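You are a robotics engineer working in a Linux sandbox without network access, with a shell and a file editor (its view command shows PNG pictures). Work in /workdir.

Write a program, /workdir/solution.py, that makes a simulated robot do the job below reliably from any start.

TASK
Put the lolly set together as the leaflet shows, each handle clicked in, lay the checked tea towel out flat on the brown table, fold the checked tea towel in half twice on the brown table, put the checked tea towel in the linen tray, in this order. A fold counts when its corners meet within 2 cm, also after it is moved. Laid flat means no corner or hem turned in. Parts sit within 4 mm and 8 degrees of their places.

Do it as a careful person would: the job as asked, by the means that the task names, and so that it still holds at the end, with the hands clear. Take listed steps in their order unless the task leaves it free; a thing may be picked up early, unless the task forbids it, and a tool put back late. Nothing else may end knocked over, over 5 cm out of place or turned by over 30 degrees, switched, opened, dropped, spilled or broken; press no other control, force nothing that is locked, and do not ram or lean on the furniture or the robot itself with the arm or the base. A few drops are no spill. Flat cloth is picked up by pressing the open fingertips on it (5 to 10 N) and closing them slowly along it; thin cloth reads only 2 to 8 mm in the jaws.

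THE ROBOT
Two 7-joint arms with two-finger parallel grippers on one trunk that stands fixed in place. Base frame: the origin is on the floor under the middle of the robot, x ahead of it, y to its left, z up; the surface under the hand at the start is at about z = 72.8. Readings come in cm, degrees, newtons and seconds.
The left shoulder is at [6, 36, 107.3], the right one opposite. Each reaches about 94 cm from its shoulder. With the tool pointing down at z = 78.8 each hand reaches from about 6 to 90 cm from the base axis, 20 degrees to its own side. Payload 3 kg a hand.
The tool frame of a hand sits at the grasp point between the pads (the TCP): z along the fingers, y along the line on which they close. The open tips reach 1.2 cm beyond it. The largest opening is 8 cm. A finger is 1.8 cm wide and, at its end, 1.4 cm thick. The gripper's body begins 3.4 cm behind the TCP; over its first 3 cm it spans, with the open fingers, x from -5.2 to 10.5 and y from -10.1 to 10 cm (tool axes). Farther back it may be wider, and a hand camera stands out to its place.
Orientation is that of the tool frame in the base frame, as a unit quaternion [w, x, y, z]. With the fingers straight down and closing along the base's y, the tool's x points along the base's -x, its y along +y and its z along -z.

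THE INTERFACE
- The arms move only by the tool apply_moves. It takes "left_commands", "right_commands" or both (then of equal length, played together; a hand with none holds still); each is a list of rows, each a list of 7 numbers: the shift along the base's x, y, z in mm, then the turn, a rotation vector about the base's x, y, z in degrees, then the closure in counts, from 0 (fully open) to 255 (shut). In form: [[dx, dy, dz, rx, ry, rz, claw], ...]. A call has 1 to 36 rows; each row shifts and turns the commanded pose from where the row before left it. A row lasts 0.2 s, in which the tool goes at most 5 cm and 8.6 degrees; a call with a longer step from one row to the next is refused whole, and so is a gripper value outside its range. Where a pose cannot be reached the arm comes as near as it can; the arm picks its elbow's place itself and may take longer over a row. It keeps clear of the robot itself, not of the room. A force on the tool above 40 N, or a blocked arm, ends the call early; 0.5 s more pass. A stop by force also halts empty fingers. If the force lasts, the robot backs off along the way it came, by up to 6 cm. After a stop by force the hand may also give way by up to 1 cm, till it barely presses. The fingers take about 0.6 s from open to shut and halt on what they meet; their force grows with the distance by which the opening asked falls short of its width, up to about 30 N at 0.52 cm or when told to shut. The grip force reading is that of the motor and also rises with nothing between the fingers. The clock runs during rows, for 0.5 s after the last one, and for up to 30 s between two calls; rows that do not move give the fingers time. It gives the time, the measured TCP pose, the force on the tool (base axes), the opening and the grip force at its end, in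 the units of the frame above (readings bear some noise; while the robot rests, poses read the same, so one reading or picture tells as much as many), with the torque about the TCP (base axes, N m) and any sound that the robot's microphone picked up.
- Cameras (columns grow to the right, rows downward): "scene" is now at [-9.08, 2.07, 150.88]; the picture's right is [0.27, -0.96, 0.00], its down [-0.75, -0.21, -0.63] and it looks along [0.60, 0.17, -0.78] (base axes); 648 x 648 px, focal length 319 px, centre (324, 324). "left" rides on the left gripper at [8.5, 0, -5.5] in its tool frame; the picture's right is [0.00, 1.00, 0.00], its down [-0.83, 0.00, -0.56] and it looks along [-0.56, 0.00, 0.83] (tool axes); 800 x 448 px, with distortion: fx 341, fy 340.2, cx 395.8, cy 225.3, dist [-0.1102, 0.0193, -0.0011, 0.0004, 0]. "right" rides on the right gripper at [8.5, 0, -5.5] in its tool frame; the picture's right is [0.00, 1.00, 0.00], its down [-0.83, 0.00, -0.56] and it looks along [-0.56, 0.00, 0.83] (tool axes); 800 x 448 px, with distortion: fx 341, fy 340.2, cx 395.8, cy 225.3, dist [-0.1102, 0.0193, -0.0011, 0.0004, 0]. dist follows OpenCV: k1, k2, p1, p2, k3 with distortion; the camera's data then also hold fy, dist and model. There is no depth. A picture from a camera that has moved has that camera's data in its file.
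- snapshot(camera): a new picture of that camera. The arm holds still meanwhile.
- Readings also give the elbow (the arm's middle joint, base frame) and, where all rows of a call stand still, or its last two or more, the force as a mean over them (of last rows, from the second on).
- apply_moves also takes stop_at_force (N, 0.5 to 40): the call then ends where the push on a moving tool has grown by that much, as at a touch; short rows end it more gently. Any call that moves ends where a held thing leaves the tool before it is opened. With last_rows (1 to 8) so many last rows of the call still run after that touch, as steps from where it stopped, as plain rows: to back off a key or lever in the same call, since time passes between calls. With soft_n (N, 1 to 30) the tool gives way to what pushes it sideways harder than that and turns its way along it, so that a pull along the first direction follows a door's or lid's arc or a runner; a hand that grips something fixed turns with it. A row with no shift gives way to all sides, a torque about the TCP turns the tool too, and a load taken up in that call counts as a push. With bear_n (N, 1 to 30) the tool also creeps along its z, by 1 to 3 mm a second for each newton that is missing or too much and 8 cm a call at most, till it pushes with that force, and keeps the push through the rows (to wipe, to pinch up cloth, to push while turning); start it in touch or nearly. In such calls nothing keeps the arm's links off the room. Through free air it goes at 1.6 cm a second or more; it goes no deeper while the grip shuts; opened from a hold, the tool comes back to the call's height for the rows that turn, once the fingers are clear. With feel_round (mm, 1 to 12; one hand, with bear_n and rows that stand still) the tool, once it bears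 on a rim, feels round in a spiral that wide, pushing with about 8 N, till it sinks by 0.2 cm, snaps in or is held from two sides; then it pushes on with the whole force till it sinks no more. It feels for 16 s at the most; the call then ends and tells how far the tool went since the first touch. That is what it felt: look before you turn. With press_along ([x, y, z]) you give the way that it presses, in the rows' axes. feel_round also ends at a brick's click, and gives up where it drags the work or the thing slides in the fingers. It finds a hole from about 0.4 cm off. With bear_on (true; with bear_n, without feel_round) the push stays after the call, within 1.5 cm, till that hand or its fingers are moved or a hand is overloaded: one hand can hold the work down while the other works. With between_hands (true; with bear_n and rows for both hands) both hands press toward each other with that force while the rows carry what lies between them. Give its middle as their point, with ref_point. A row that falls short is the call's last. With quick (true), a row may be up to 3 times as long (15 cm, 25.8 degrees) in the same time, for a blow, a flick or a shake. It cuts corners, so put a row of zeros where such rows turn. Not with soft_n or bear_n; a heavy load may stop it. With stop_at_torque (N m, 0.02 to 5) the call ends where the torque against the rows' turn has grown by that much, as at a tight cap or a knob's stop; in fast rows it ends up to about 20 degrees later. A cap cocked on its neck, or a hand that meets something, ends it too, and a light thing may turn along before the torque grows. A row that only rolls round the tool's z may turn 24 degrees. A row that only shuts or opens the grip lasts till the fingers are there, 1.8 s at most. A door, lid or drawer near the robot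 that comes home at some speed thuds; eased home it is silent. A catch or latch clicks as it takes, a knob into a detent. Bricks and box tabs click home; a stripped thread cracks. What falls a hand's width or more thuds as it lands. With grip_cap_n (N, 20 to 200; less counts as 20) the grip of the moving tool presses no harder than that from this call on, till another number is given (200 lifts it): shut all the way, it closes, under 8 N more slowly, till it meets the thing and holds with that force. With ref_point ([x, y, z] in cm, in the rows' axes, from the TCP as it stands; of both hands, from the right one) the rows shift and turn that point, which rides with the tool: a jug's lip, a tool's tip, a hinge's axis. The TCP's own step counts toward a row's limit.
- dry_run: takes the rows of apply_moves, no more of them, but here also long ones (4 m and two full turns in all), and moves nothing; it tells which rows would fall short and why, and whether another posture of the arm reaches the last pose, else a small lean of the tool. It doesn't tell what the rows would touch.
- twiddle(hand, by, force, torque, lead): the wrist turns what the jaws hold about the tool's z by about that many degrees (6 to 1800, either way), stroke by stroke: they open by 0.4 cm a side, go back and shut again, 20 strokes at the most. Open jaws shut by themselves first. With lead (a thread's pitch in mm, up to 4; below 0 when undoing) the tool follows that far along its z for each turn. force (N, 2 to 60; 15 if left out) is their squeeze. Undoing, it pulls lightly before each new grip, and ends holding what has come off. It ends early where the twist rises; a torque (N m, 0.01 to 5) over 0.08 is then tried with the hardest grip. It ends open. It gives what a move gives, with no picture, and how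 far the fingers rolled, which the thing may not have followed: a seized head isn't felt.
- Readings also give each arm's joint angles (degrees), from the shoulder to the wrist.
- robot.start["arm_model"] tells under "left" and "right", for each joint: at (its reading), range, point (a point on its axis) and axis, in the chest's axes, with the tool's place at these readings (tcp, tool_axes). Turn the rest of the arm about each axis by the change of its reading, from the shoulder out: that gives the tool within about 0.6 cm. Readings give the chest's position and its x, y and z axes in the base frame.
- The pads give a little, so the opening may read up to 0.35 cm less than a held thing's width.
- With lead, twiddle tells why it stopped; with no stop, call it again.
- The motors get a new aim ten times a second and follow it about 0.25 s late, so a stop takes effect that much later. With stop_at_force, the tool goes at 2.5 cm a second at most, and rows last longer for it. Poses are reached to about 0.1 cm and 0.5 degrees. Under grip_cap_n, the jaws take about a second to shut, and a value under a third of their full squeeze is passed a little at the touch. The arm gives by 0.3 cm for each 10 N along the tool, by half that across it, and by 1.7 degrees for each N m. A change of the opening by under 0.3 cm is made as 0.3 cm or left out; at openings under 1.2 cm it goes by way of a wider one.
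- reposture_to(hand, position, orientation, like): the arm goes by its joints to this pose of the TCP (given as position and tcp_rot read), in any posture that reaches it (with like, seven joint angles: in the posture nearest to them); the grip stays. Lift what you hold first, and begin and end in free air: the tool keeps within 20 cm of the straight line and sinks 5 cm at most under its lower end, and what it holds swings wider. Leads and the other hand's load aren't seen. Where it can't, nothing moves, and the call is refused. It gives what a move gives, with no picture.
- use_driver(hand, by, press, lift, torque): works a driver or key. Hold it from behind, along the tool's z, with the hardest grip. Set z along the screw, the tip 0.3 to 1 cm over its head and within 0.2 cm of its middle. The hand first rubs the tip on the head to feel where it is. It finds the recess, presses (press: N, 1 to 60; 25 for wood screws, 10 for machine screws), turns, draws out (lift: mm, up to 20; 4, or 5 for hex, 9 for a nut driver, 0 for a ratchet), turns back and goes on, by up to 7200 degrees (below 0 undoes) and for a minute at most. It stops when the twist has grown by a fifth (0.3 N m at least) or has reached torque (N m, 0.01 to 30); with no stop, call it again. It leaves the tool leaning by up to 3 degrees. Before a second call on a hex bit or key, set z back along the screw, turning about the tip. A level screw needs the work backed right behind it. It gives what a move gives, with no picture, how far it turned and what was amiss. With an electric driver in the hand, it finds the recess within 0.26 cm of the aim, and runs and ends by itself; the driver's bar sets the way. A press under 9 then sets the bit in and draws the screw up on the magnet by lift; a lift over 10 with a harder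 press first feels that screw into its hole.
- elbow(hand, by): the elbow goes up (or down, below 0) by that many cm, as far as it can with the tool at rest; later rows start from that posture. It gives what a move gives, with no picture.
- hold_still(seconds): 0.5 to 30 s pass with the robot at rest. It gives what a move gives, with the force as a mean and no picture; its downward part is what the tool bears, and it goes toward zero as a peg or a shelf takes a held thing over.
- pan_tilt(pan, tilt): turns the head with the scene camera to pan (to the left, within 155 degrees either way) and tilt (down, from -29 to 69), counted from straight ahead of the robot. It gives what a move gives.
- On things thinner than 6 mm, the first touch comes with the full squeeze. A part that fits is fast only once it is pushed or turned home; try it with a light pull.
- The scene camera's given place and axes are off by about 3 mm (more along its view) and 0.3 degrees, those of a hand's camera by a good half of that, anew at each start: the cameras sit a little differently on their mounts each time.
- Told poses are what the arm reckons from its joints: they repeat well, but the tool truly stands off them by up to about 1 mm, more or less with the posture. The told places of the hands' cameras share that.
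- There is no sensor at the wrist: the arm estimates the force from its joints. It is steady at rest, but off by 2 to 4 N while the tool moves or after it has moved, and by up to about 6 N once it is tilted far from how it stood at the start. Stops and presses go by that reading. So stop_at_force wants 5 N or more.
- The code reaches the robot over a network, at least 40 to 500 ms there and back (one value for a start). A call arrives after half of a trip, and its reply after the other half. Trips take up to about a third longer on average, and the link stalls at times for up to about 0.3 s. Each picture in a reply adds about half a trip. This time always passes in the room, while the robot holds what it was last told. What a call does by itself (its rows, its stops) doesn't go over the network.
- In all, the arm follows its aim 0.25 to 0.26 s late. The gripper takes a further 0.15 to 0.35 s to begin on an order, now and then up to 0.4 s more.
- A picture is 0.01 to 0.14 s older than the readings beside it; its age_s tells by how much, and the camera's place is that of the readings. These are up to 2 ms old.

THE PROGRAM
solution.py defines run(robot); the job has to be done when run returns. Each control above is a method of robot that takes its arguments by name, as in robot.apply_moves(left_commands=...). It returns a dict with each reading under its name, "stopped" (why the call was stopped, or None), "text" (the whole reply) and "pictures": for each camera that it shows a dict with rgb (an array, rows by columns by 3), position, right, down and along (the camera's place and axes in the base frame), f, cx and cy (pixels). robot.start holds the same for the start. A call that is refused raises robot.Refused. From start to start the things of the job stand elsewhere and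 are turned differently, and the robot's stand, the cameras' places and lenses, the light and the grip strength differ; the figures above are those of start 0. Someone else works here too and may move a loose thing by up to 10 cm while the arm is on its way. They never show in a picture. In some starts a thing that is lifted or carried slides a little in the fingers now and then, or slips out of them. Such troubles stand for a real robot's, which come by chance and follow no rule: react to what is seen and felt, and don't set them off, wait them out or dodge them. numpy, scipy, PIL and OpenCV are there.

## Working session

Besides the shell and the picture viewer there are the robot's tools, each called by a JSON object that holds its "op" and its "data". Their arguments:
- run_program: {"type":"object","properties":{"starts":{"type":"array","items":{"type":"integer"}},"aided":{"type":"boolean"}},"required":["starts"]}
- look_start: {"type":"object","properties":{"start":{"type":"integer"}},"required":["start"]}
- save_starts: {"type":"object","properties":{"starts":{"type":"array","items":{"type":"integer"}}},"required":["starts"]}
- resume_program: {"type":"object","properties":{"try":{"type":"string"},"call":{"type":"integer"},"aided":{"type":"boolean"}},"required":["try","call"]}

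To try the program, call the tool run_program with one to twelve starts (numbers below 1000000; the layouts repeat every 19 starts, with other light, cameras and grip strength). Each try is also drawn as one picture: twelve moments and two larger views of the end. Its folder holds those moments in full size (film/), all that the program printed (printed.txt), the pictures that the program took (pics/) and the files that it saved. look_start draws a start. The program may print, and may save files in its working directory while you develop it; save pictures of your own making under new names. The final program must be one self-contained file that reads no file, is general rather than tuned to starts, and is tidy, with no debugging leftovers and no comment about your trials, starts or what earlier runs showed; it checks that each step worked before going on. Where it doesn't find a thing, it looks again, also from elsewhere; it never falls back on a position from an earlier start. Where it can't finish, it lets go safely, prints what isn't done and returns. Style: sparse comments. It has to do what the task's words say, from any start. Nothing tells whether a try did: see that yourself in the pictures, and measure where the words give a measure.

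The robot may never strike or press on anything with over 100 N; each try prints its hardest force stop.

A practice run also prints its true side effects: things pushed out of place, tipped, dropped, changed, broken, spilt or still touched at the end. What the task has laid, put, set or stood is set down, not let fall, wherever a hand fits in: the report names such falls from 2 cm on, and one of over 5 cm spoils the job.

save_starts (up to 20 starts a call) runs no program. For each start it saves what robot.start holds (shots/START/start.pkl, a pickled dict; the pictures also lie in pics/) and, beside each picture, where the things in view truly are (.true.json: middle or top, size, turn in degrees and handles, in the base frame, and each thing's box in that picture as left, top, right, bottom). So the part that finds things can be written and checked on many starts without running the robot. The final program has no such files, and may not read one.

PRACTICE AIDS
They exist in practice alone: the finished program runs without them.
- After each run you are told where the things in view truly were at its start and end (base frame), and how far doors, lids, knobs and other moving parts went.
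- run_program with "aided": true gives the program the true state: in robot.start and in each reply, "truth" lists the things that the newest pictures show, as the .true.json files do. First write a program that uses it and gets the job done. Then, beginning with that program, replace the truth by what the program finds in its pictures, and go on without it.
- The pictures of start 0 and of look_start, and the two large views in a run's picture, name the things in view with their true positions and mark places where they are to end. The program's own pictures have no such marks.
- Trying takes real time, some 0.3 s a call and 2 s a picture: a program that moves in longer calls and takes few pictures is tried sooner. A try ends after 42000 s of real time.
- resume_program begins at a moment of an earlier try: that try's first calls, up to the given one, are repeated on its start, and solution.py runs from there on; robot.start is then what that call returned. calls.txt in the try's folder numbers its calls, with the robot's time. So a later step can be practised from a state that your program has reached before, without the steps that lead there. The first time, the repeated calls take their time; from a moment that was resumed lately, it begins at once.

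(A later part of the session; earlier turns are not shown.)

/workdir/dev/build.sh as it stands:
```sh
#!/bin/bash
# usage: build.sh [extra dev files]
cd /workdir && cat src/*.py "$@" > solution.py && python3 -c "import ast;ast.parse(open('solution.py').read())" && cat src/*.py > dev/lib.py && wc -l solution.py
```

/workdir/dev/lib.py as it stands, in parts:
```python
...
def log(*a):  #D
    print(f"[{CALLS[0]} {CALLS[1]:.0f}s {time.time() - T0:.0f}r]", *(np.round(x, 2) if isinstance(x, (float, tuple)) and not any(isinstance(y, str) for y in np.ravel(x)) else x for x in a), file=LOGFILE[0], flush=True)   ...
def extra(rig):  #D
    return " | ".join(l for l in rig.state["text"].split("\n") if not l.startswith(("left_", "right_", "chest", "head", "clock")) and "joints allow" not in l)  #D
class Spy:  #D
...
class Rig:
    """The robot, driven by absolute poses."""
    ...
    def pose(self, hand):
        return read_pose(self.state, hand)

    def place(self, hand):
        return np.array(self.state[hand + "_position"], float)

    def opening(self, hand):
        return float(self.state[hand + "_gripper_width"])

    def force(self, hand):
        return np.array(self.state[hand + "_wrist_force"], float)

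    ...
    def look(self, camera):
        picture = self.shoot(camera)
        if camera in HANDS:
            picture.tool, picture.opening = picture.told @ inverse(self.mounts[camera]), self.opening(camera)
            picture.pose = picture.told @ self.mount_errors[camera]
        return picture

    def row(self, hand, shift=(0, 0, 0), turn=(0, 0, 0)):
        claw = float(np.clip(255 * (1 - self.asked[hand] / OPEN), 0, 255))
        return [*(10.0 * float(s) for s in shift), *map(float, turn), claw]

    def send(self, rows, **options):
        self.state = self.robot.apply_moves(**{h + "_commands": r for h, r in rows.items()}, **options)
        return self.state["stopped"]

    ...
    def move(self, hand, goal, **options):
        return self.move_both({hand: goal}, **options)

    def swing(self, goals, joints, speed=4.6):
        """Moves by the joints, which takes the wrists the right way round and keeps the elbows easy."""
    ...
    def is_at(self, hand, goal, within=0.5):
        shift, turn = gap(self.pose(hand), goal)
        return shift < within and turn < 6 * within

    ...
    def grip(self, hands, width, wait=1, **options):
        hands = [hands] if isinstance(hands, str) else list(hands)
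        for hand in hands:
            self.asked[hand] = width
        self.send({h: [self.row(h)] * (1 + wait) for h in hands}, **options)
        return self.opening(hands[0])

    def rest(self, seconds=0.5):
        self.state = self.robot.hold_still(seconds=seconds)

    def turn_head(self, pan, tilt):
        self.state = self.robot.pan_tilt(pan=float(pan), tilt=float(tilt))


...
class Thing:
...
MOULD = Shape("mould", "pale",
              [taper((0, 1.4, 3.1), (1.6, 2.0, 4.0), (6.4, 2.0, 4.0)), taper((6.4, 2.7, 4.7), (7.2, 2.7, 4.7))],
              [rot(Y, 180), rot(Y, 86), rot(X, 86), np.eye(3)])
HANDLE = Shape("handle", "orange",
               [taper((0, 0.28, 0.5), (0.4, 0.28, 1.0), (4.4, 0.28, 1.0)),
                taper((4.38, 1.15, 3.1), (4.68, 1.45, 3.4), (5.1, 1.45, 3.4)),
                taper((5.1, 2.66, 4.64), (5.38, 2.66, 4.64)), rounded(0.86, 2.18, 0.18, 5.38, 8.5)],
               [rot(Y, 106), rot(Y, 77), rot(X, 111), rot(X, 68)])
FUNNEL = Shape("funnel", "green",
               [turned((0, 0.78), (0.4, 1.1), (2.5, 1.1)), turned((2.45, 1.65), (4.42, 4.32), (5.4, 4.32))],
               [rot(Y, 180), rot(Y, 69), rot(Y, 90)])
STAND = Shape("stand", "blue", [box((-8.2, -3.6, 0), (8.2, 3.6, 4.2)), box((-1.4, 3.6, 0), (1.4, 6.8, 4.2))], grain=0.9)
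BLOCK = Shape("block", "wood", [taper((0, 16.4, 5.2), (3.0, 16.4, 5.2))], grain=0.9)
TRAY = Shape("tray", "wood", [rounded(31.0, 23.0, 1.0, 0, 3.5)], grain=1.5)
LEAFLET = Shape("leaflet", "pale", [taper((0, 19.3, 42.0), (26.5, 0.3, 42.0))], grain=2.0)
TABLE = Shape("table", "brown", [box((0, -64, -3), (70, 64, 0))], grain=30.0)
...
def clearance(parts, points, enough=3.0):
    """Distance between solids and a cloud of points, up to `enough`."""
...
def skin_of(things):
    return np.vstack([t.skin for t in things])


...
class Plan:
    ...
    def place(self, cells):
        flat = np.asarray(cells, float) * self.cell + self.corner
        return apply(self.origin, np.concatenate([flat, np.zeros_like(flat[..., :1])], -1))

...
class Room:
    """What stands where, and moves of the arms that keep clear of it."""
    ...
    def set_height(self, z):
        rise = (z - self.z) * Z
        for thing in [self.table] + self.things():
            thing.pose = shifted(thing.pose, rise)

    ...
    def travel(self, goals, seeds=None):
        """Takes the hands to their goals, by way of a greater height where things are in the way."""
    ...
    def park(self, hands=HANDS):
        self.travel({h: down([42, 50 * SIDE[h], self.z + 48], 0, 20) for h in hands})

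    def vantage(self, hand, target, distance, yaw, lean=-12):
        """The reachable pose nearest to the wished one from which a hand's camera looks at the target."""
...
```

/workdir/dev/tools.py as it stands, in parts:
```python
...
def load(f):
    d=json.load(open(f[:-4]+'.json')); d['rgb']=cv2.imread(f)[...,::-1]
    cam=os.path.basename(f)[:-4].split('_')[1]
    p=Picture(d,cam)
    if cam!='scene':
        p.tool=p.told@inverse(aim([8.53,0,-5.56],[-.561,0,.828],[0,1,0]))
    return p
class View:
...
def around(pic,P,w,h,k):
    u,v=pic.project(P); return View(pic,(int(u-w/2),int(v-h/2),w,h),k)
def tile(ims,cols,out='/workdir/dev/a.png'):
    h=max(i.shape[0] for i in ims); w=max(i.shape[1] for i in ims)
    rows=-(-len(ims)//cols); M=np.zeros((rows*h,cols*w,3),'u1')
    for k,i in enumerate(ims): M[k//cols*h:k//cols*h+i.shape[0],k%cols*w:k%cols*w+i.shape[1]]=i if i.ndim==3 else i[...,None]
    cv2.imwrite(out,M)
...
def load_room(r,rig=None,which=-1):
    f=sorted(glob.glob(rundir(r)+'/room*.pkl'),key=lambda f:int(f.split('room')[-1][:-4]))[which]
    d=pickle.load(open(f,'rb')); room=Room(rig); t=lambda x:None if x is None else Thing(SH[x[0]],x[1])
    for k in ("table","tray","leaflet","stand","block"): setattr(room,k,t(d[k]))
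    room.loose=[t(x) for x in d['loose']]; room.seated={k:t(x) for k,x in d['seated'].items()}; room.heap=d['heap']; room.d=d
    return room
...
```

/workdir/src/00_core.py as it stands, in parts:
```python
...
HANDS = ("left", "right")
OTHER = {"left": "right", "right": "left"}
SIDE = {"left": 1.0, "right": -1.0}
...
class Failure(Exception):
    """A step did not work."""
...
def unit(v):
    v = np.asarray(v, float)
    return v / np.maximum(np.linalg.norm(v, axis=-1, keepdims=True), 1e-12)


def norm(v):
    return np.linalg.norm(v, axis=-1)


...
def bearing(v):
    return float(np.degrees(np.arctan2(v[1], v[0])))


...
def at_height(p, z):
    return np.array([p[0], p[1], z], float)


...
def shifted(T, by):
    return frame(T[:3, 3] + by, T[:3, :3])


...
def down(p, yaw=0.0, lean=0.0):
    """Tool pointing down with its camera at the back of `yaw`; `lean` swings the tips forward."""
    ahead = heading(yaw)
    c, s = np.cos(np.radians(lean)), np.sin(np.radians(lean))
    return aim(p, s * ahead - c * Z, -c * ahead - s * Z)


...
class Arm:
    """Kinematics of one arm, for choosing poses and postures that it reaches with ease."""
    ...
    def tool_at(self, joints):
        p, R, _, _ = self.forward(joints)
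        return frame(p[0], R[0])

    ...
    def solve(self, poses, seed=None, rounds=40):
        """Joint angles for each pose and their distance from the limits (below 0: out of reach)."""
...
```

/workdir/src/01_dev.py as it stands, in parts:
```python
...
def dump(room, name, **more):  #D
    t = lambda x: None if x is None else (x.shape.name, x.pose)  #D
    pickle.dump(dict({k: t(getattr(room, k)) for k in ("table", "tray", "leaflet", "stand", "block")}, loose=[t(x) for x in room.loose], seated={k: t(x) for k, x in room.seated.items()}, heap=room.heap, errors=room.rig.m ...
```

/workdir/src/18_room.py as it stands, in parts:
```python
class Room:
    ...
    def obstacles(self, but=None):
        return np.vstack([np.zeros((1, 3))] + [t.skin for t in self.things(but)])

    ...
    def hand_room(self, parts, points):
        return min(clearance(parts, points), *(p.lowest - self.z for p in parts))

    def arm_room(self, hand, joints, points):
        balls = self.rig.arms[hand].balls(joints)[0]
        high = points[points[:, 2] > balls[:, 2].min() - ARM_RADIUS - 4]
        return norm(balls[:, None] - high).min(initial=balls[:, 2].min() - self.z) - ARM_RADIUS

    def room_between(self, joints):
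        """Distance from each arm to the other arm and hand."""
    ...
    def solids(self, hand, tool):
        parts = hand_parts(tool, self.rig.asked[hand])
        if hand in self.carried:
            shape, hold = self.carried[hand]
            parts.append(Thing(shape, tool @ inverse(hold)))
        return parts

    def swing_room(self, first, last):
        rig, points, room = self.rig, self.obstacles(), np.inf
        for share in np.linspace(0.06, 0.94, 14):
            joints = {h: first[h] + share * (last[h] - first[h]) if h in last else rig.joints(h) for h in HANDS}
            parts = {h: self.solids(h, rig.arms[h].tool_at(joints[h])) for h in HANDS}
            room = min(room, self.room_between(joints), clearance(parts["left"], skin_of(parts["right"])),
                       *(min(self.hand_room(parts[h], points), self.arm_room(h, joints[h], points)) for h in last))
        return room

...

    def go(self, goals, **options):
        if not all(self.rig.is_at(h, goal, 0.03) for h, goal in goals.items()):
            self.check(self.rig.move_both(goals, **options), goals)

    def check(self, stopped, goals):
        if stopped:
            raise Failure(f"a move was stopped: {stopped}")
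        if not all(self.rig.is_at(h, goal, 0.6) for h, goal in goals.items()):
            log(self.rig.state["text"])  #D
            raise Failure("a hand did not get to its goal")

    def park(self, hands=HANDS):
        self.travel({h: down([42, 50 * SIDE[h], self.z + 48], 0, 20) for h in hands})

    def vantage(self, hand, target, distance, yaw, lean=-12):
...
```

View /workdir/dev/a.png

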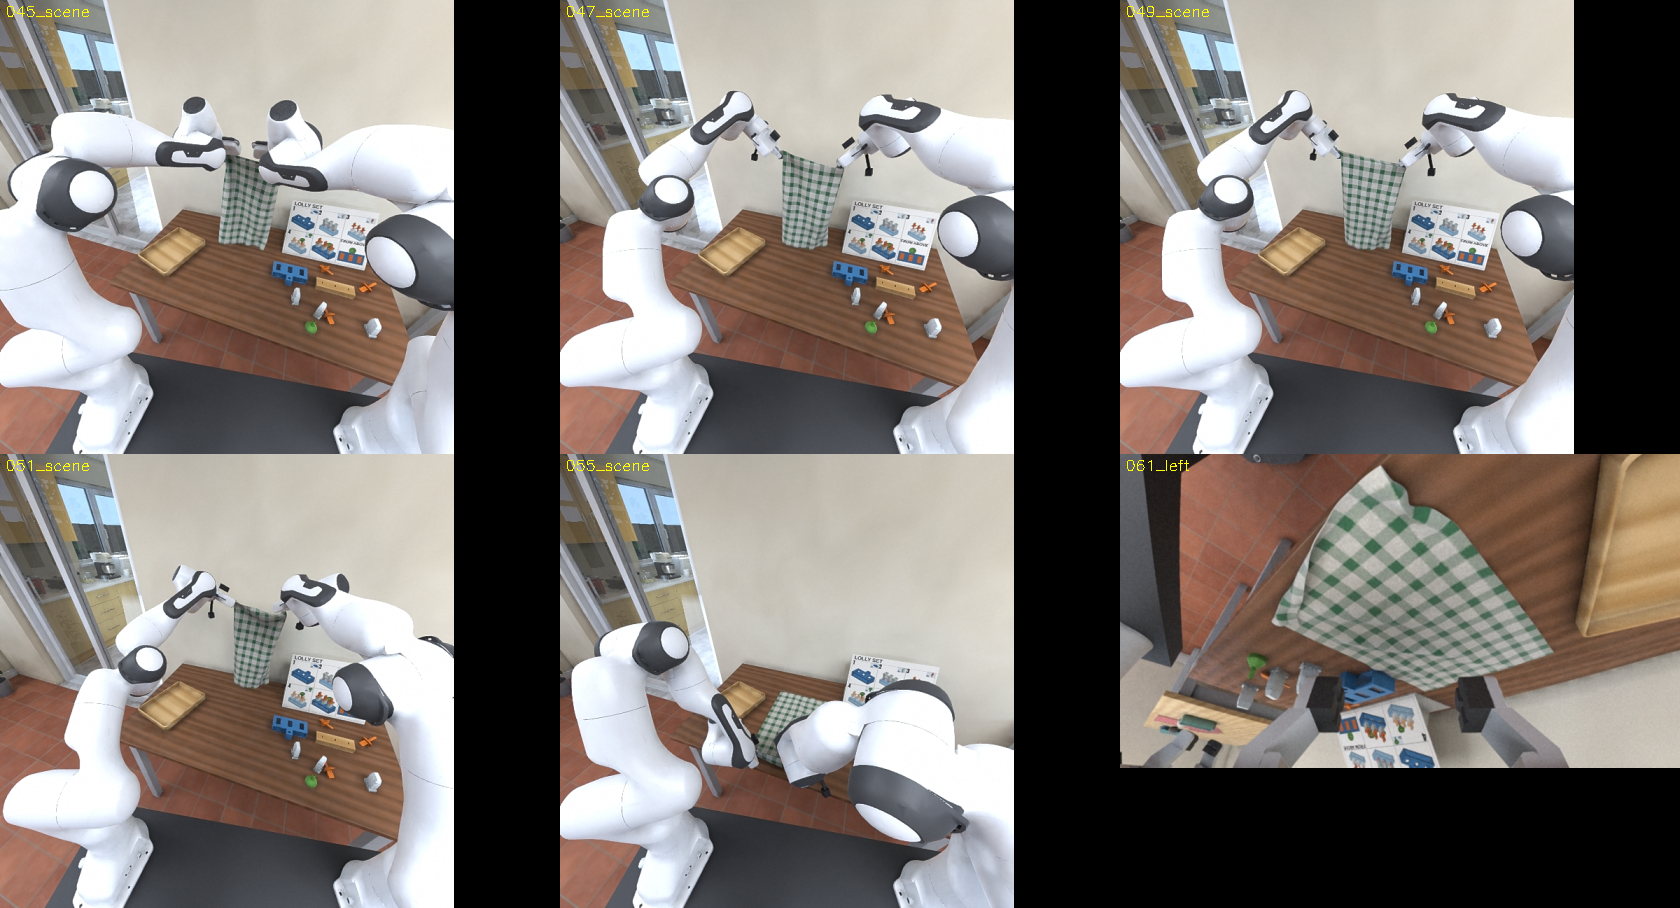

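```bash
cd /workdir && tail -4 runs/011_start5/calls.txt | cut -c1-200; cat > dev/ctx.py <<'EOF'
# usage: ctx.py RUNGLOB START [which]  -> writes /tmp/ctx.py with restore(robot)
from tools import *
import base64
r,st=sys.argv[1],int(sys.argv[2]); which=int(sys.argv[3]) if len(sys.argv)>3 else -1
d=load_room(r,which=which).d
if 'start' not in d:
    s=pickle.load(open(f'/workdir/shots/{st}/start.pkl','rb')); d['start']={k:v for k,v in s.items() if k not in('pictures','text','truth')}
def plain(x):
    if isinstance(x,np.ndarray): return ('nd',x.shape,np.round(x,6).ravel().tolist())
    if isinstance(x,dict): return {k:plain(v) for k,v in x.items()}
    if isinstance(x,(list,tuple)): return type(x)(plain(v) for v in x)
    if isinstance(x,np.generic): return x.item()
    return x
open('/tmp/ctx.py','w').write(f'''
CTX={plain(d)!r}
def restore(robot):
    def un(x):
        if isinstance(x,tuple) and len(x)==3 and x[0]=='nd': return np.array(x[2]).reshape(x[1])
        if isinstance(x,dict): return {{k:un(v) for k,v in x.items()}}
        if isinstance(x,(list,tuple)): return type(x)(un(v) for v in x)
        return x
    d=un(CTX); robot=Spy(robot)
    rig=Rig.__new__(Rig); rig.robot=robot; rig.arms={{h:Arm(d['start'],h) for h in HANDS}}
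    rig.mounts,rig.mount_errors=d['mounts'],d['errors']; rig.rest()
    rig.asked={{h:0.0 if rig.state[h+'_finger_force']>10 else rig.opening(h) for h in HANDS}}
    SH={{s.name:s for s in (MOULD,HANDLE,FUNNEL,STAND,BLOCK,TRAY,LEAFLET,TABLE)}}
    room=Room(rig); t=lambda x:None if x is None else Thing(SH[x[0]],x[1])
    for k in ("table","tray","leaflet","stand","block"): setattr(room,k,t(d[k]))
    room.loose=[t(x) for x in d['loose']]; room.seated={{k:t(x) for k,x in d['seated'].items()}}; room.heap=d['heap']
    return room
''')
EOF
cd dev && python3 ctx.py 015_start5 5 && cd .. && cat > dev/xt.py <<'EOF'

def towel(rig,cam='scene'):
    p=rig.look(cam); t=[t for t in rig.robot.truth if t['name']=='checked tea towel']
    if t:
        c=np.array(t[0]['own_corners']); log('   towel',cam,c.tolist(),t[0]['lies_open'],t[0]['top_z'],norm(c-np.roll(c,-1,0)),{k:v for k,v in t[0].items() if k not in('name','centre','corners','top_z','own_corners','lies_open','box')}); return c
def note(rig,tag,hs=HANDS):
    for h in ([hs] if isinstance(hs,str) else hs): log(tag,h,rig.place(h),rig.force(h),rig.opening(h),rig.state[h+'_finger_force'])
    if extra(rig): log('     ',extra(rig))
def run(robot):
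    import traceback
    room=restore(robot)
    try: experiment(room,room.rig)
    except Exception: log(traceback.format_exc()); print('EXC')
EOF
cat > dev/x4.py <<'EOF'
def experiment(room,rig):
    room.set_height(72.6); z=room.z
    room.park(); rig.turn_head(8,52)
    c=towel(rig)
    h,o='left','right'
    for variant,(inset,w,turn) in enumerate([(2.6,2.4,0),(1.6,3.0,90)]):
        A=at_height(c[0],z); out=unit(at_height(unit(c[0]-c[1])+unit(c[0]-c[3]),0))
        p=A-inset*out; yaw=bearing(out)-turn
        rig.asked[h]=w; rig.asked[o]=8
        v=room.vantage(o,p,22,35,15)
        room.travel({h:down(p+6*Z,yaw),o:v})
        towel(rig,h)
        rig.move(h,down(p+2.0*Z,yaw),speed=2)
        rig.move(h,down(p+0.7*Z,yaw),speed=0.2,stop_at_force=6); note(rig,'touch',h)
        towel(rig,o)
        rows=[rig.row(h)]*3
        for ww in np.linspace(w,0,8):
            rig.asked[h]=ww; rows.append(rig.row(h))
        rig.send({h:rows+rows[-1:]*2},bear_n=7); note(rig,'shut',h)
        towel(rig,h); towel(rig,o)
        rig.move(h,down(p+7*Z-3*out,yaw),speed=1.5); note(rig,'up',h)
        towel(rig,h); towel(rig,o)
        rig.move(h,down(p+1.6*Z,yaw),speed=1); note(rig,'down',h)
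        rig.grip(h,w); towel(rig,o)
        rig.move(h,down(p+7*Z,yaw),speed=1.5); note(rig,'up',h)
        towel(rig,h); c=towel(rig,o)
EOF
dev/build.sh /tmp/ctx.py dev/xt.py dev/x4.py
```

```text
44 85.1 s apply_moves
45 88.1 s apply_moves
46 90.7 s apply_moves
47 90.8 s snapshot
1494 solution.py
```

{"op": "resume_program", "data": {"try": "runs/011_start5", "call": 47, "aided": true}}

```text
start 5: the program ran to its end; ended at 92 s after 1 calls; force stops 0; side effects: none; picture: runs/017_start5/film.png
truly, at the start (base frame, cm): lolly stand middle [60.4, -19.5, 74.7], turned 81.0 degrees; filling funnel middle [35.9, -26.0, 75.3], turned -92.0 degrees; lolly mould middle [47.7, -21.2, 76.2], turned -92.0 degrees; lolly mould middle [43.5, -29.9, 76.2], turned -131.0 degrees; lolly mould middle [38.1, -48.9, 76.2], turned -92.0 degrees; lolly handle middle [42.8, -33.3, 74.2], turned -168.0 degrees; lolly handle middle [67.0, -39.0, 74.2], turned 25.0 degrees; lolly handle middle [59.2, -55.9, 74.2], turned 117.0 degrees; checked tea towel middle [52.1, 3.1, 74.8], its own corners [[42.5, 1.3, 72.7], [48.6, -10.2, 73.3], [64.3, 8.8, 72.7], [51.7, 16.6, 72.9]], 25% lying open; brown table top [66.9, -2.7, 72.6], turned -101.0 degrees; tray top [69.3, 44.1, 73.2], turned -117.0 degrees; drying block middle [56.3, -39.9, 74.1], turned -101.0 degrees; linen tray middle [69.3, 44.1, 74.4], turned -117.0 degrees; lolly set leaflet middle [83.8, -39.8, 85.9], turned -99.0 degrees
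truly, at the end (base frame, cm): lolly stand middle [60.4, -19.5, 74.7], turned 81.0 degrees; filling funnel middle [35.9, -26.0, 75.3], turned -92.0 degrees; lolly mould middle [47.7, -21.2, 76.2], turned -92.0 degrees; lolly mould middle [42.4, -30.3, 76.2], turned -130.0 degrees; lolly mould middle [38.1, -48.9, 76.2], turned -92.0 degrees; lolly handle middle [42.5, -33.5, 74.2], turned -163.0 degrees; lolly handle middle [67.0, -39.0, 74.2], turned 25.0 degrees; lolly handle middle [59.2, -55.9, 74.2], turned 117.0 degrees; checked tea towel middle [57.6, 6.7, 72.9], its own corners [[86.0, 19.5, 72.7], [79.0, -14.3, 73.2], [39.4, -5.3, 73.1], [35.9, 25.4, 72.7]], 92% lying open; brown table top [66.9, -2.7, 72.6], turned -101.0 degrees; tray top [69.3, 44.1, 73.2], turned -117.0 degrees; linen tray middle [69.3, 44.1, 74.4], turned -117.0 degrees
EXC
```

```bash
cd /workdir && cat runs/017_start5/log.txt
```

```text
[1 92s 82r] travel ['left', 'right'] -9.0 46
[1 92s 82r] Traceback (most recent call last):
  File "solution.py", line 1467, in run
    try: experiment(room,room.rig)
         ~~~~~~~~~~^^^^^^^^^^^^^^^
  File "solution.py", line 1471, in experiment
    room.park(); rig.turn_head(8,52)
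    ~~~~~~~~~^^
  File "solution.py", line 1023, in park
    self.travel({h: down([42, 50 * SIDE[h], self.z + 48], 0, 20) for h in hands})
    ~~~~~~~~~~~^^^^^^^^^^^^^^^^^^^^^^^^^^^^^^^^^^^^^^^^^^^^^^^^^^^^^^^^^^^^^^^^^^
  File "solution.py", line 1006, in travel
    raise Failure("there is no clear way for the arms")
<run_path>.Failure: there is no clear way for the arms
```

```bash
cd /workdir && python3 - <<'EOF'
import re
s=open('src/18_room.py').read()
a=s.index('    def swing_room'); b=s.index('    def go(self')
s=s[:a]+'''    def swing_room(self, first, last, points):
        rig, room = self.rig, np.inf
        count = 2 + int(max(np.abs(last[h] - first[h])[:6].max() + 0.3 * abs(last[h][6] - first[h][6]) for h in last) / 8)
        for share in (np.arange(count) + 0.7) / count:
            joints = {h: first[h] + share * (last.get(h, first[h]) - first[h]) for h in HANDS}
            parts = {h: self.solids(h, rig.arms[h].tool_at(joints[h])) for h in HANDS}
            room = min(room, self.room_between(joints), clearance(parts["left"], skin_of(parts["right"])))
            for hand in last if len(points) else ():
                room = min(room, self.hand_room(parts[hand], points), self.arm_room(hand, joints[hand], points))
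        return room

    def raised(self, pose, level):
        return shifted(pose, max(0.0, self.z + level - pose[2, 3]) * Z)

    def route(self, now, ends):
        """The level at which a swing has room, the joints at its end, and that room."""
        points, best = self.obstacles(), (0, ends, -np.inf)
        for level in (0, 12, 18, 24, 31, 38, 46):
            first, last, reached = {}, {}, True
            for hand, arm in ((h, self.rig.arms[h]) for h in ends):
                for joints, found in ((now[hand], first), (ends[hand], last)):
                    found[hand] = joints
                    if arm.tool_at(joints)[2, 3] < self.z + level:
                        (found[hand],), (slack,) = arm.solve(self.raised(arm.tool_at(joints), level), joints)
                        reached &= slack >= 0
            if reached:
                room = min(self.swing_room({**now, **first}, last, points),
                           self.swing_room(now, first, ()) + 1.0, self.swing_room({**now, **last}, ends, ()) + 1.0)
                if room > best[2] + 0.1:
                    best = level, last, room
                if room > 2.0:
                    break
        return best

    def travel(self, goals, seeds=None):
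        """Takes the hands to their goals: over what is in the way, and one after the other if need be."""
        rig, best = self.rig, (-np.inf, [])
        stops = {h: (goal, rig.arms[h].solve(goal, (seeds or {}).get(h))[0][0]) for h, goal in goals.items()}
        orders = [[stops]]
        if len(goals) == 2:
            homes = {h: (self.home(h), rig.arms[h].solve(self.home(h))[0][0]) for h in HANDS}
            orders += [[{a: stops[a]}, {b: stops[b]}] for a, b in OTHER.items()]
            orders += [[{b: homes[b]}, {a: stops[a]}, {b: stops[b]}] for a, b in OTHER.items()]
        for order in orders:
            now, legs, room = {h: rig.joints(h) for h in HANDS}, [], np.inf
            for leg in order:
                ends = {h: stop[1] for h, stop in leg.items()}
                level, last, free = self.route(now, ends)
                legs.append(({h: stop[0] for h, stop in leg.items()}, level, last))
                now, room = {**now, **ends}, min(room, free)
            if room > best[0] + 0.3:
                best = room, legs
            if room > 1.3:
                break
        log("travel", list(goals), round(best[0], 1), [(list(g), l) for g, l, _ in best[1]]) if best[0] < 2 or len(best[1]) > 1 else 0  #D
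        if best[0] < 0.3:
            raise Failure("there is no clear way for the arms")
        for poses, level, joints in best[1]:
            highs = {h: self.raised(pose, level) for h, pose in poses.items()}
            self.go({h: self.raised(rig.pose(h), level) for h in poses})
            self.check(rig.swing(highs, joints), highs)
            self.go(poses)

'''+s[b:]
s=s.replace('''    def park(self, hands=HANDS):
        self.travel({h: down([42, 50 * SIDE[h], self.z + 48], 0, 20) for h in hands})
''','''    def home(self, hand):
        return down([42, 50 * SIDE[hand], self.z + 48], 0, 20)

    def park(self, hands=HANDS):
        self.travel({h: self.home(h) for h in hands})
''')
s=s.replace("if not all(self.rig.is_at(h, goal, 0.03) for h, goal in goals.items()):","if not all(self.rig.is_at(h, goal, 0.05) for h, goal in goals.items()):")
open('src/18_room.py','w').write(s)
s=open('src/01_dev.py').read()
s=s.replace("mounts=room.rig.mounts, **more)","mounts=room.rig.mounts, start={k: v for k, v in room.rig.robot.start.items() if k not in ('pictures', 'text', 'truth')}, **more)")
open('src/01_dev.py','w').write(s)
EOF
dev/build.sh /tmp/ctx.py dev/xt.py dev/x4.py
```

```text
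1527 solution.py
```

{"op": "resume_program", "data": {"try": "runs/011_start5", "call": 47, "aided": true}}

```text
start 5: the program ran to its end; ended at 106 s after 7 calls; force stops 0; side effects: none; picture: runs/018_start5/film.png
truly, at the start (base frame, cm): lolly stand middle [60.4, -19.5, 74.7], turned 81.0 degrees; filling funnel middle [35.9, -26.0, 75.3], turned -92.0 degrees; lolly mould middle [47.7, -21.2, 76.2], turned -92.0 degrees; lolly mould middle [43.5, -29.9, 76.2], turned -131.0 degrees; lolly mould middle [38.1, -48.9, 76.2], turned -92.0 degrees; lolly handle middle [42.8, -33.3, 74.2], turned -168.0 degrees; lolly handle middle [67.0, -39.0, 74.2], turned 25.0 degrees; lolly handle middle [59.2, -55.9, 74.2], turned 117.0 degrees; checked tea towel middle [52.1, 3.1, 74.8], its own corners [[42.5, 1.3, 72.7], [48.6, -10.2, 73.3], [64.3, 8.8, 72.7], [51.7, 16.6, 72.9]], 25% lying open; brown table top [66.9, -2.7, 72.6], turned -101.0 degrees; tray top [69.3, 44.1, 73.2], turned -117.0 degrees; drying block middle [56.3, -39.9, 74.1], turned -101.0 degrees; linen tray middle [69.3, 44.1, 74.4], turned -117.0 degrees; lolly set leaflet middle [83.8, -39.8, 85.9], turned -99.0 degrees
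truly, at the end (base frame, cm): lolly stand middle [60.4, -19.5, 74.7], turned 81.0 degrees; filling funnel middle [35.9, -26.0, 75.3], turned -92.0 degrees; lolly mould middle [47.7, -21.2, 76.2], turned -92.0 degrees; lolly mould middle [42.4, -30.3, 76.2], turned -130.0 degrees; lolly mould middle [38.1, -48.9, 76.2], turned -92.0 degrees; lolly handle middle [42.5, -33.5, 74.2], turned -163.0 degrees; lolly handle middle [67.0, -39.0, 74.2], turned 25.0 degrees; lolly handle middle [59.2, -55.9, 74.2], turned 117.0 degrees; checked tea towel middle [57.6, 6.7, 72.9], its own corners [[86.0, 19.5, 72.7], [79.0, -14.3, 73.2], [39.4, -5.3, 73.1], [35.9, 25.4, 72.7]], 92% lying open; brown table top [66.9, -2.7, 72.6], turned -101.0 degrees; tray top [69.3, 44.1, 73.2], turned -117.0 degrees
EXC
```

```bash
cd /workdir && cat runs/018_start5/log.txt; ls runs/018_start5/pics/*.png
```

```text
[7 106s 10r]    towel scene [[86.0, 19.5, 72.7], [79.0, -14.3, 73.2], [39.4, -5.3, 73.1], [35.9, 25.4, 72.7]] 0.92 75.0 [34.52 40.61 30.9  50.45] {}
[7 106s 12r] travel ['left', 'right'] -2.7 [(['left', 'right'], 0)]
[7 106s 12r] Traceback (most recent call last):
  File "solution.py", line 1500, in run
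    try: experiment(room,room.rig)
         ~~~~~~~~~~^^^^^^^^^^^^^^^
  File "solution.py", line 1512, in experiment
    room.travel({h:down(p+6*Z,yaw),o:v})
    ~~~~~~~~~~~^^^^^^^^^^^^^^^^^^^^^^^^^
  File "solution.py", line 1034, in travel
    raise Failure("there is no clear way for the arms")
<run_path>.Failure: there is no clear way for the arms

runs/018_start5/pics/065_left.png
runs/018_start5/pics/074_scene.png
```

```bash
cd /workdir/dev && python3 -c "
from tools import *
p=load('../runs/018_start5/pics/074_scene.png')
tile([View(p,(130,170,400,280),3).im],1)"
```

```text
(no output)
```

View /workdir/dev/a.png

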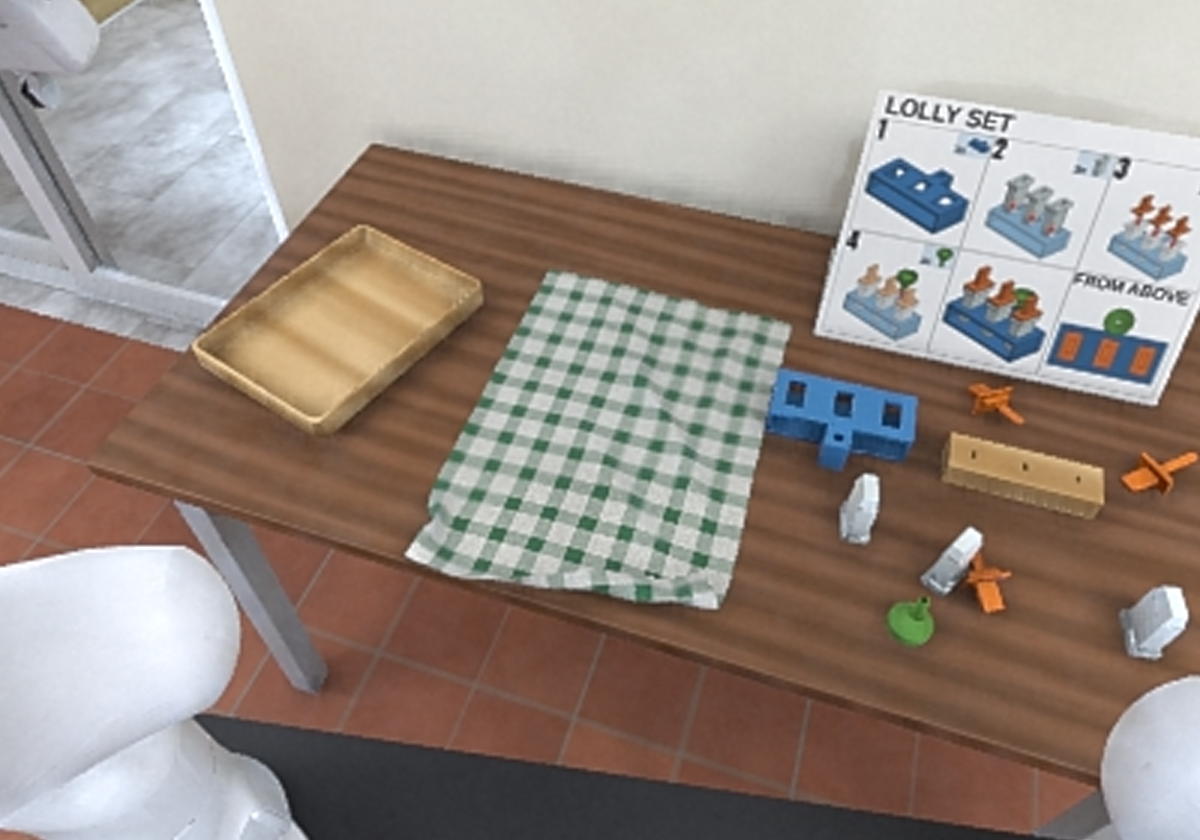

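```bash
cd /workdir && cat >> dev/xt.py <<'EOF'
def touch(rig,h,p,yaw,lean=0):
    rig.move(h,down(p+2.4*Z,yaw,lean),speed=2)
    rig.move(h,down(p+0.7*Z,yaw,lean),speed=0.2,stop_at_force=6); note(rig,'touch',h)
def shut(rig,h,n=8,force=7):
    rows=[rig.row(h)]*3
    for ww in np.linspace(rig.asked[h],0,n):
        rig.asked[h]=ww; rows.append(rig.row(h))
    rig.send({h:rows+rows[-1:]*2},bear_n=force); note(rig,'shut',h)
EOF
cat > dev/x4.py <<'EOF'
def experiment(room,rig):
    room.set_height(72.6); z=room.z
    room.park(); rig.turn_head(8,52)
    c=towel(rig)
    h,o='left','right'
    for variant,(inset,w,turn) in enumerate([(2.6,2.4,0),(1.6,4.0,90),(3.0,2.0,90)]):
        A=at_height(c[0],z); out=unit(at_height(unit(c[0]-c[1])+unit(c[0]-c[3]),0))
        p=A-inset*out; yaw=bearing(out)+turn
        rig.asked[h]=w; rig.asked[o]=8
        v=room.vantage(o,p,30,60,25)
        room.travel({h:down(p+6*Z,yaw),o:v})
        touch(rig,h,p,yaw)
        towel(rig,h); towel(rig,o)
        shut(rig,h)
        towel(rig,h); towel(rig,o)
        rig.move(h,down(p+7*Z-3*out,yaw),speed=1.5); note(rig,'up',h)
        towel(rig,h); towel(rig,o)
        rig.move(h,down(p+1.6*Z,yaw),speed=1); note(rig,'down',h)
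        rig.grip(h,w)
        rig.move(h,down(p+5*Z,yaw),speed=1.5); note(rig,'up',h)
        towel(rig,h); c=towel(rig,o)
EOF
dev/build.sh /tmp/ctx.py dev/xt.py dev/x4.py
```

```text
1530 solution.py
```

{"op": "resume_program", "data": {"try": "runs/011_start5", "call": 47, "aided": true}}

```text
start 5: the program ran to its end; ended at 131 s after 26 calls; force stops 0; side effects: none; picture: runs/019_start5/film.png
truly, at the start (base frame, cm): lolly stand middle [60.4, -19.5, 74.7], turned 81.0 degrees; filling funnel middle [35.9, -26.0, 75.3], turned -92.0 degrees; lolly mould middle [47.7, -21.2, 76.2], turned -92.0 degrees; lolly mould middle [43.5, -29.9, 76.2], turned -131.0 degrees; lolly mould middle [38.1, -48.9, 76.2], turned -92.0 degrees; lolly handle middle [42.8, -33.3, 74.2], turned -168.0 degrees; lolly handle middle [67.0, -39.0, 74.2], turned 25.0 degrees; lolly handle middle [59.2, -55.9, 74.2], turned 117.0 degrees; checked tea towel middle [52.1, 3.1, 74.8], its own corners [[42.5, 1.3, 72.7], [48.6, -10.2, 73.3], [64.3, 8.8, 72.7], [51.7, 16.6, 72.9]], 25% lying open; brown table top [66.9, -2.7, 72.6], turned -101.0 degrees; tray top [69.3, 44.1, 73.2], turned -117.0 degrees; drying block middle [56.3, -39.9, 74.1], turned -101.0 degrees; linen tray middle [69.3, 44.1, 74.4], turned -117.0 degrees; lolly set leaflet middle [83.8, -39.8, 85.9], turned -99.0 degrees
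truly, at the end (base frame, cm): lolly stand middle [60.4, -19.5, 74.7], turned 81.0 degrees; filling funnel middle [35.9, -26.0, 75.3], turned -92.0 degrees; lolly mould middle [47.7, -21.2, 76.2], turned -92.0 degrees; lolly mould middle [42.4, -30.3, 76.2], turned -130.0 degrees; lolly mould middle [38.1, -48.9, 76.2], turned -92.0 degrees; lolly handle middle [42.5, -33.5, 74.2], turned -163.0 degrees; lolly handle middle [67.0, -39.0, 74.2], turned 25.0 degrees; lolly handle middle [59.2, -55.9, 74.2], turned 117.0 degrees; checked tea towel middle [57.6, 6.7, 72.9], its own corners [[86.0, 19.5, 72.7], [79.0, -14.3, 73.2], [39.4, -5.3, 73.1], [35.9, 25.4, 72.7]], 92% lying open; brown table top [66.9, -2.7, 72.6], turned -101.0 degrees; tray top [69.3, 44.1, 73.2], turned -117.0 degrees; linen tray middle [69.3, 44.1, 74.4], turned -117.0 degrees
EXC
```

```bash
cd /workdir && cat runs/019_start5/log.txt | grep -v "towel right" | cut -c1-150; cd dev; python3 -c "
from tools import *
fs=sorted(glob.glob('../runs/019_start5/pics/*.png'))[2:]
ims=[]
for f in fs:
    p=load(f); ims.append((around(p,[84,18,74],330,280,.72) if p.camera=='left' else around(p,[84,18,75],165,140,1.44)).im)
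tile(ims,8)"
```

```text
[7 106s 10r]    towel scene [[86.0, 19.5, 72.7], [79.0, -14.3, 73.2], [39.4, -5.3, 73.1], [35.9, 25.4, 72.7]] 0.92 75.0 [34.52 40.61 30.9  50.45] {}
[11 114s 15r] touch left [83.71 17.99 74.65] [ 2.2 -1.  -0.6] 2.41 0.0
[11 114s 15r]       left hand out of reach, approached as far as the arm can: row 3 (row 3: the arm is stretched; short by 0.3 cm and 0.0 degrees)
[12 114s 16r]    towel left [[86.0, 19.5, 72.7], [79.0, -14.3, 73.2], [39.4, -5.3, 73.1], [35.9, 25.4, 72.7]] 0.92 75.0 [34.52 40.61 30.9  50.45] {}
[14 116s 19r] shut left [83.59 18.01 74.03] [ 1.9 -1.8  0.1] 2.41 0.1
[14 116s 19r]       left hand out of reach, approached as far as the arm can: row 3 (row 3: the arm is stretched; short by 0.0 cm and 0.0 degrees)
[15 116s 20r]    towel left [[86.0, 19.5, 72.7], [79.0, -14.3, 73.2], [39.4, -5.3, 73.1], [35.9, 25.4, 72.7]] 0.92 75.0 [34.52 40.61 30.9  50.45] {}
[17 118s 23r] up left [81.49 16.25 79.47] [ 1.6 -1.  -0.9] 0.0 34.5
[18 118s 24r]    towel left [[86.0, 19.5, 72.7], [79.0, -14.3, 73.2], [39.4, -5.3, 73.1], [35.9, 25.4, 72.7]] 0.92 75.0 [34.52 40.61 30.9  50.45] {}
[20 120s 26r] down left [83.62 17.85 74.78] [ 0.4 -0.8 -1.2] 0.0 34.9
[20 120s 26r]       left hand out of reach, approached as far as the arm can: row 7 (row 7: the arm is stretched; short by 0.5 cm and 0.0 degrees)
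[22 123s 28r] up left [83.9  17.91 77.58] [ 1.2 -1.9 -1. ] 2.41 0.0
[23 123s 28r]    towel left [[86.0, 19.5, 72.7], [79.0, -14.3, 73.2], [39.4, -5.3, 73.1], [35.9, 25.4, 72.7]] 0.92 75.0 [34.52 40.61 30.9  50.45] {}
[26 131s 34r] Traceback (most recent call last):
  File "solution.py", line 1500, in run
    try: experiment(room,room.rig)
         ~~~~~~~~~~^^^^^^^^^^^^^^^
  File "solution.py", line 1520, in experiment
    room.travel({h:down(p+6*Z,yaw),o:v})
    ~~~~~~~~~~~^^^^^^^^^^^^^^^^^^^^^^^^^
  File "solution.py", line 1038, in travel
    self.check(rig.swing(highs, joints), highs)
               ~~~~~~~~~^^^^^^^^^^^^^^^
  File "solution.py", line 378, in swing
    self.reposture(hand, goal, joints[hand])
    ~~~~~~~~~~~~~~^^^^^^^^^^^^^^^^^^^^^^^^^^
  File "solution.py", line 392, in reposture
    raise Failure(f"the {hand} arm finds no way to its goal") from None
<run_path>.Failure: the left arm finds no way to its goal
```

View /workdir/dev/a.png

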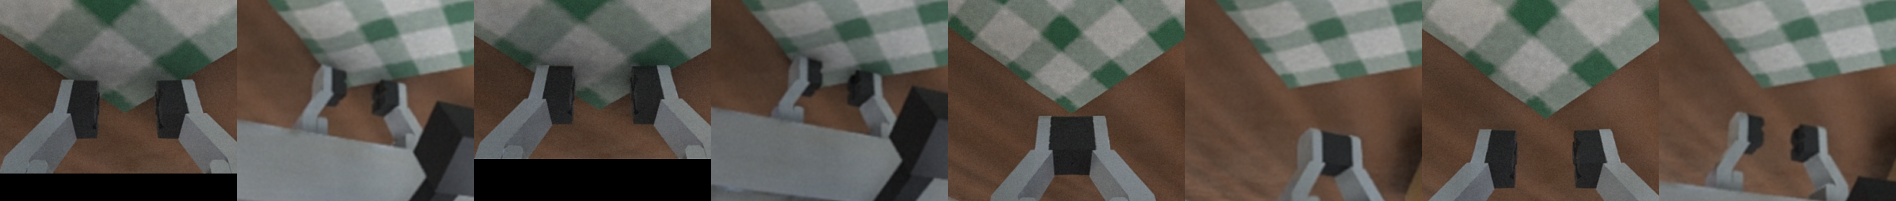

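```bash
cd /workdir && cat > dev/x4.py <<'EOF'
def experiment(room,rig):
    room.set_height(72.6); z=room.z
    room.park(); rig.turn_head(8,52)
    c=towel(rig)
    h='left'
    for variant,(inset,w,turn,lean) in enumerate([(2.6,2.4,0,18),(1.8,1.6,0,18),(2.5,4.0,0,18)]):
        A=at_height(c[0],z); out=unit(at_height(unit(c[0]-c[1])+unit(c[0]-c[3]),0))
        p=A-inset*out; yaw=bearing(out)+turn; p=p-0.6*out
        rig.asked[h]=w
        room.travel({h:down(p+6*Z,yaw,lean)})
        touch(rig,h,p,yaw,lean)
        towel(rig,h)
        shut(rig,h)
        towel(rig,h)
        rig.move(h,down(p+7*Z-3*out,yaw,lean),speed=1.5); note(rig,'up',h)
        towel(rig,h)
        rig.move(h,down(p+1.7*Z,yaw,lean),speed=1)
        rig.grip(h,w)
        rig.move(h,down(p+4*Z,yaw,lean),speed=1.5)
        c=towel(rig,h)
    h='right'; rig.asked[h]=0
    p=at_height(c[2],z)+[-1,1.5,0]
    room.travel({h:down(p+6*Z,70),'left':room.home('left')})
    touch(rig,h,p,70); towel(rig,h)
    for k in range(2):
        rig.send({h:[rig.row(h)]*2+[rig.row(h,[-.9,.05,0])]*4},bear_n=5); note(rig,'slide',h); towel(rig,h)
    room.park(); towel(rig)
EOF
dev/build.sh /tmp/ctx.py dev/xt.py dev/x4.py
```

```text
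1536 solution.py
```

{"op": "resume_program", "data": {"try": "runs/011_start5", "call": 47, "aided": true}}

```text
start 5: the program ran to its end; ended at 184 s after 61 calls; force stops 0; side effects: none; picture: runs/020_start5/film.png
truly, at the start (base frame, cm): lolly stand middle [60.4, -19.5, 74.7], turned 81.0 degrees; filling funnel middle [35.9, -26.0, 75.3], turned -92.0 degrees; lolly mould middle [47.7, -21.2, 76.2], turned -92.0 degrees; lolly mould middle [43.5, -29.9, 76.2], turned -131.0 degrees; lolly mould middle [38.1, -48.9, 76.2], turned -92.0 degrees; lolly handle middle [42.8, -33.3, 74.2], turned -168.0 degrees; lolly handle middle [67.0, -39.0, 74.2], turned 25.0 degrees; lolly handle middle [59.2, -55.9, 74.2], turned 117.0 degrees; checked tea towel middle [52.1, 3.1, 74.8], its own corners [[42.5, 1.3, 72.7], [48.6, -10.2, 73.3], [64.3, 8.8, 72.7], [51.7, 16.6, 72.9]], 25% lying open; brown table top [66.9, -2.7, 72.6], turned -101.0 degrees; tray top [69.3, 44.1, 73.2], turned -117.0 degrees; drying block middle [56.3, -39.9, 74.1], turned -101.0 degrees; linen tray middle [69.3, 44.1, 74.4], turned -117.0 degrees; lolly set leaflet middle [83.8, -39.8, 85.9], turned -99.0 degrees
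truly, at the end (base frame, cm): lolly stand middle [60.4, -19.5, 74.7], turned 81.0 degrees; filling funnel middle [35.9, -26.0, 75.3], turned -92.0 degrees; lolly mould middle [47.7, -21.2, 76.2], turned -92.0 degrees; lolly mould middle [42.4, -30.3, 76.2], turned -130.0 degrees; lolly mould middle [38.1, -48.9, 76.2], turned -92.0 degrees; lolly handle middle [42.5, -33.5, 74.2], turned -163.0 degrees; lolly handle middle [67.0, -39.0, 74.2], turned 25.0 degrees; lolly handle middle [59.2, -55.9, 74.2], turned 117.0 degrees; checked tea towel middle [57.8, 7.0, 72.9], its own corners [[86.7, 18.2, 73.4], [78.6, -14.2, 73.2], [28.5, -4.4, 72.4], [38.0, 29.4, 72.7]], 95% lying open; brown table top [66.9, -2.7, 72.6], turned -101.0 degrees; tray top [69.3, 44.1, 73.2], turned -117.0 degrees
```

```bash
cd /workdir && cat runs/020_start5/log.txt | cut -c1-130; cd dev; python3 -c "
from tools import *
fs=sorted(glob.glob('../runs/020_start5/pics/*.png'))[2:]
ims=[]
for f in fs:
    p=load(f); ims.append((View(p,(220,190,350,258),1) if p.camera!='scene' else View(p,(200,230,233,172),1.5)).im)
tile(ims,4)"
```

```text
[7 106s 10r]    towel scene [[86.0, 19.5, 72.7], [79.0, -14.3, 73.2], [39.4, -5.3, 73.1], [35.9, 25.4, 72.7]] 0.92 75.0 [34.52 40.
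[11 115s 18r] touch left [83.44 17.6  74.24] [ 1.4 -0.6  0.6] 2.41 0.1
[11 115s 18r]       stopped in row 7 (left hand): the force on the tool changed by as much as was asked; the commanded pose now li
[12 115s 19r]    towel left [[86.1, 19.5, 72.7], [79.0, -14.3, 73.2], [39.4, -5.3, 73.1], [35.9, 25.4, 72.7]] 0.92 75.0 [34.54 40.
[13 119s 30r] shut left [83.7  17.73 74.21] [ 1.  -0.7  7.6] 0.0 34.6
[14 119s 31r]    towel left [[86.4, 19.8, 72.7], [79.3, -14.1, 73.2], [39.5, -5.1, 73.1], [37.5, 28.5, 72.7]] 0.92 75.0 [34.64 40.
[15 121s 33r] up left [80.78 15.89 78.98] [ 1.2 -0.7 -2.1] 0.0 34.9
[16 121s 34r]    towel left [[86.5, 19.5, 72.7], [79.3, -14.1, 73.2], [39.5, -5.1, 73.1], [37.5, 28.5, 72.7]] 0.92 75.0 [34.37 40.
[20 126s 41r]    towel left [[86.5, 19.5, 72.7], [79.3, -14.1, 73.2], [39.5, -5.1, 73.1], [37.5, 28.5, 72.7]] 0.92 75.0 [34.37 40.
[24 132s 47r] touch left [84.59 18.11 74.24] [ 1.  -0.6 -0.5] 1.59 0.0
[24 132s 47r]       stopped in row 8 (left hand): the force on the tool changed by as much as was asked; the commanded pose now li
[25 132s 47r]    towel left [[86.6, 19.5, 72.7], [79.3, -14.1, 73.2], [39.5, -5.1, 73.1], [37.5, 28.5, 72.7]] 0.92 75.0 [34.39 40.
[26 136s 58r] shut left [84.77 18.15 74.21] [ 0.4 -0.5  7.7] 0.15 44.5
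[27 136s 59r]    towel left [[86.7, 19.4, 73.6], [79.3, -14.1, 73.2], [39.7, -4.9, 73.1], [37.7, 28.7, 72.7]] 0.92 75.0 [34.31 40.
[28 138s 64r] up left [81.87 16.6  79.03] [ 1.1 -0.3 -1.8] 0.15 44.8
[29 138s 65r]    towel left [[83.7, 17.6, 76.2], [79.3, -14.1, 73.2], [39.7, -4.9, 73.1], [37.7, 28.7, 72.7]] 0.9 78.4 [32.14 40.6
[33 142s 75r]    towel left [[86.4, 19.3, 72.9], [79.3, -14.1, 73.2], [39.7, -4.9, 73.1], [37.7, 28.7, 72.7]] 0.92 75.0 [34.15 40.
[37 148s 81r] touch left [83.86 17.51 74.22] [ 2.  -0.7  0.4] 3.96 0.1
[37 148s 81r]       stopped in row 7 (left hand): the force on the tool changed by as much as was asked; the commanded pose now li
[38 148s 82r]    towel left [[86.5, 19.2, 73.0], [79.3, -14.1, 73.2], [39.7, -4.9, 73.1], [37.7, 28.7, 72.7]] 0.92 75.0 [34.07 40.
[39 153s 96r] shut left [84.03 17.61 74.2 ] [ 1.7 -1.3  6.9] 0.22 45.2
[40 153s 97r]    towel left [[86.6, 19.3, 74.1], [79.9, -13.6, 73.2], [29.5, -4.7, 72.9], [38.1, 29.3, 72.7]] 0.94 74.2 [33.59 51.
[41 155s 104r] up left [81.26 15.96 79.07] [ 1.6 -1.3 -2.1] 0.22 45.4
[42 155s 105r]    towel left [[83.8, 17.6, 78.9], [79.9, -13.6, 73.2], [29.5, -4.7, 72.9], [38.1, 29.3, 72.7]] 0.93 79.0 [31.96 51
[46 160s 119r]    towel left [[86.9, 18.5, 73.5], [79.9, -13.6, 73.2], [29.5, -4.7, 72.9], [38.1, 29.3, 72.7]] 0.95 74.1 [32.86 51
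[51 171s 129r] touch right [28.5  -3.2  73.39] [-0.7 -0.5  1.5] 0.0 35.1
[52 171s 130r]    towel right [[86.7, 18.2, 73.4], [78.6, -14.2, 73.2], [29.7, -4.7, 71.8], [38.0, 29.4, 72.7]] 0.95 74.1 [33.4  4
[53 173s 134r] slide right [24.83 -3.05 72.8 ] [ 0.8 -1.1  0.6] 0.0 34.8
[54 173s 135r]    towel right [[86.7, 18.2, 73.4], [78.6, -14.2, 73.2], [28.5, -4.4, 72.4], [38.0, 29.4, 72.7]] 0.95 74.1 [33.4  5
[55 175s 136r] slide right [21.28 -2.79 71.9 ] [ 0.5 -1.1 -0.6] 0.0 34.5
[56 175s 136r]    towel right [[86.7, 18.2, 73.4], [78.6, -14.2, 73.2], [28.5, -4.4, 72.4], [38.0, 29.4, 72.7]] 0.95 74.1 [33.4  5
[61 184s 143r]    towel scene [[86.7, 18.2, 73.4], [78.6, -14.2, 73.2], [28.5, -4.4, 72.4], [38.0, 29.4, 72.7]] 0.95 74.1 [33.4  5
```

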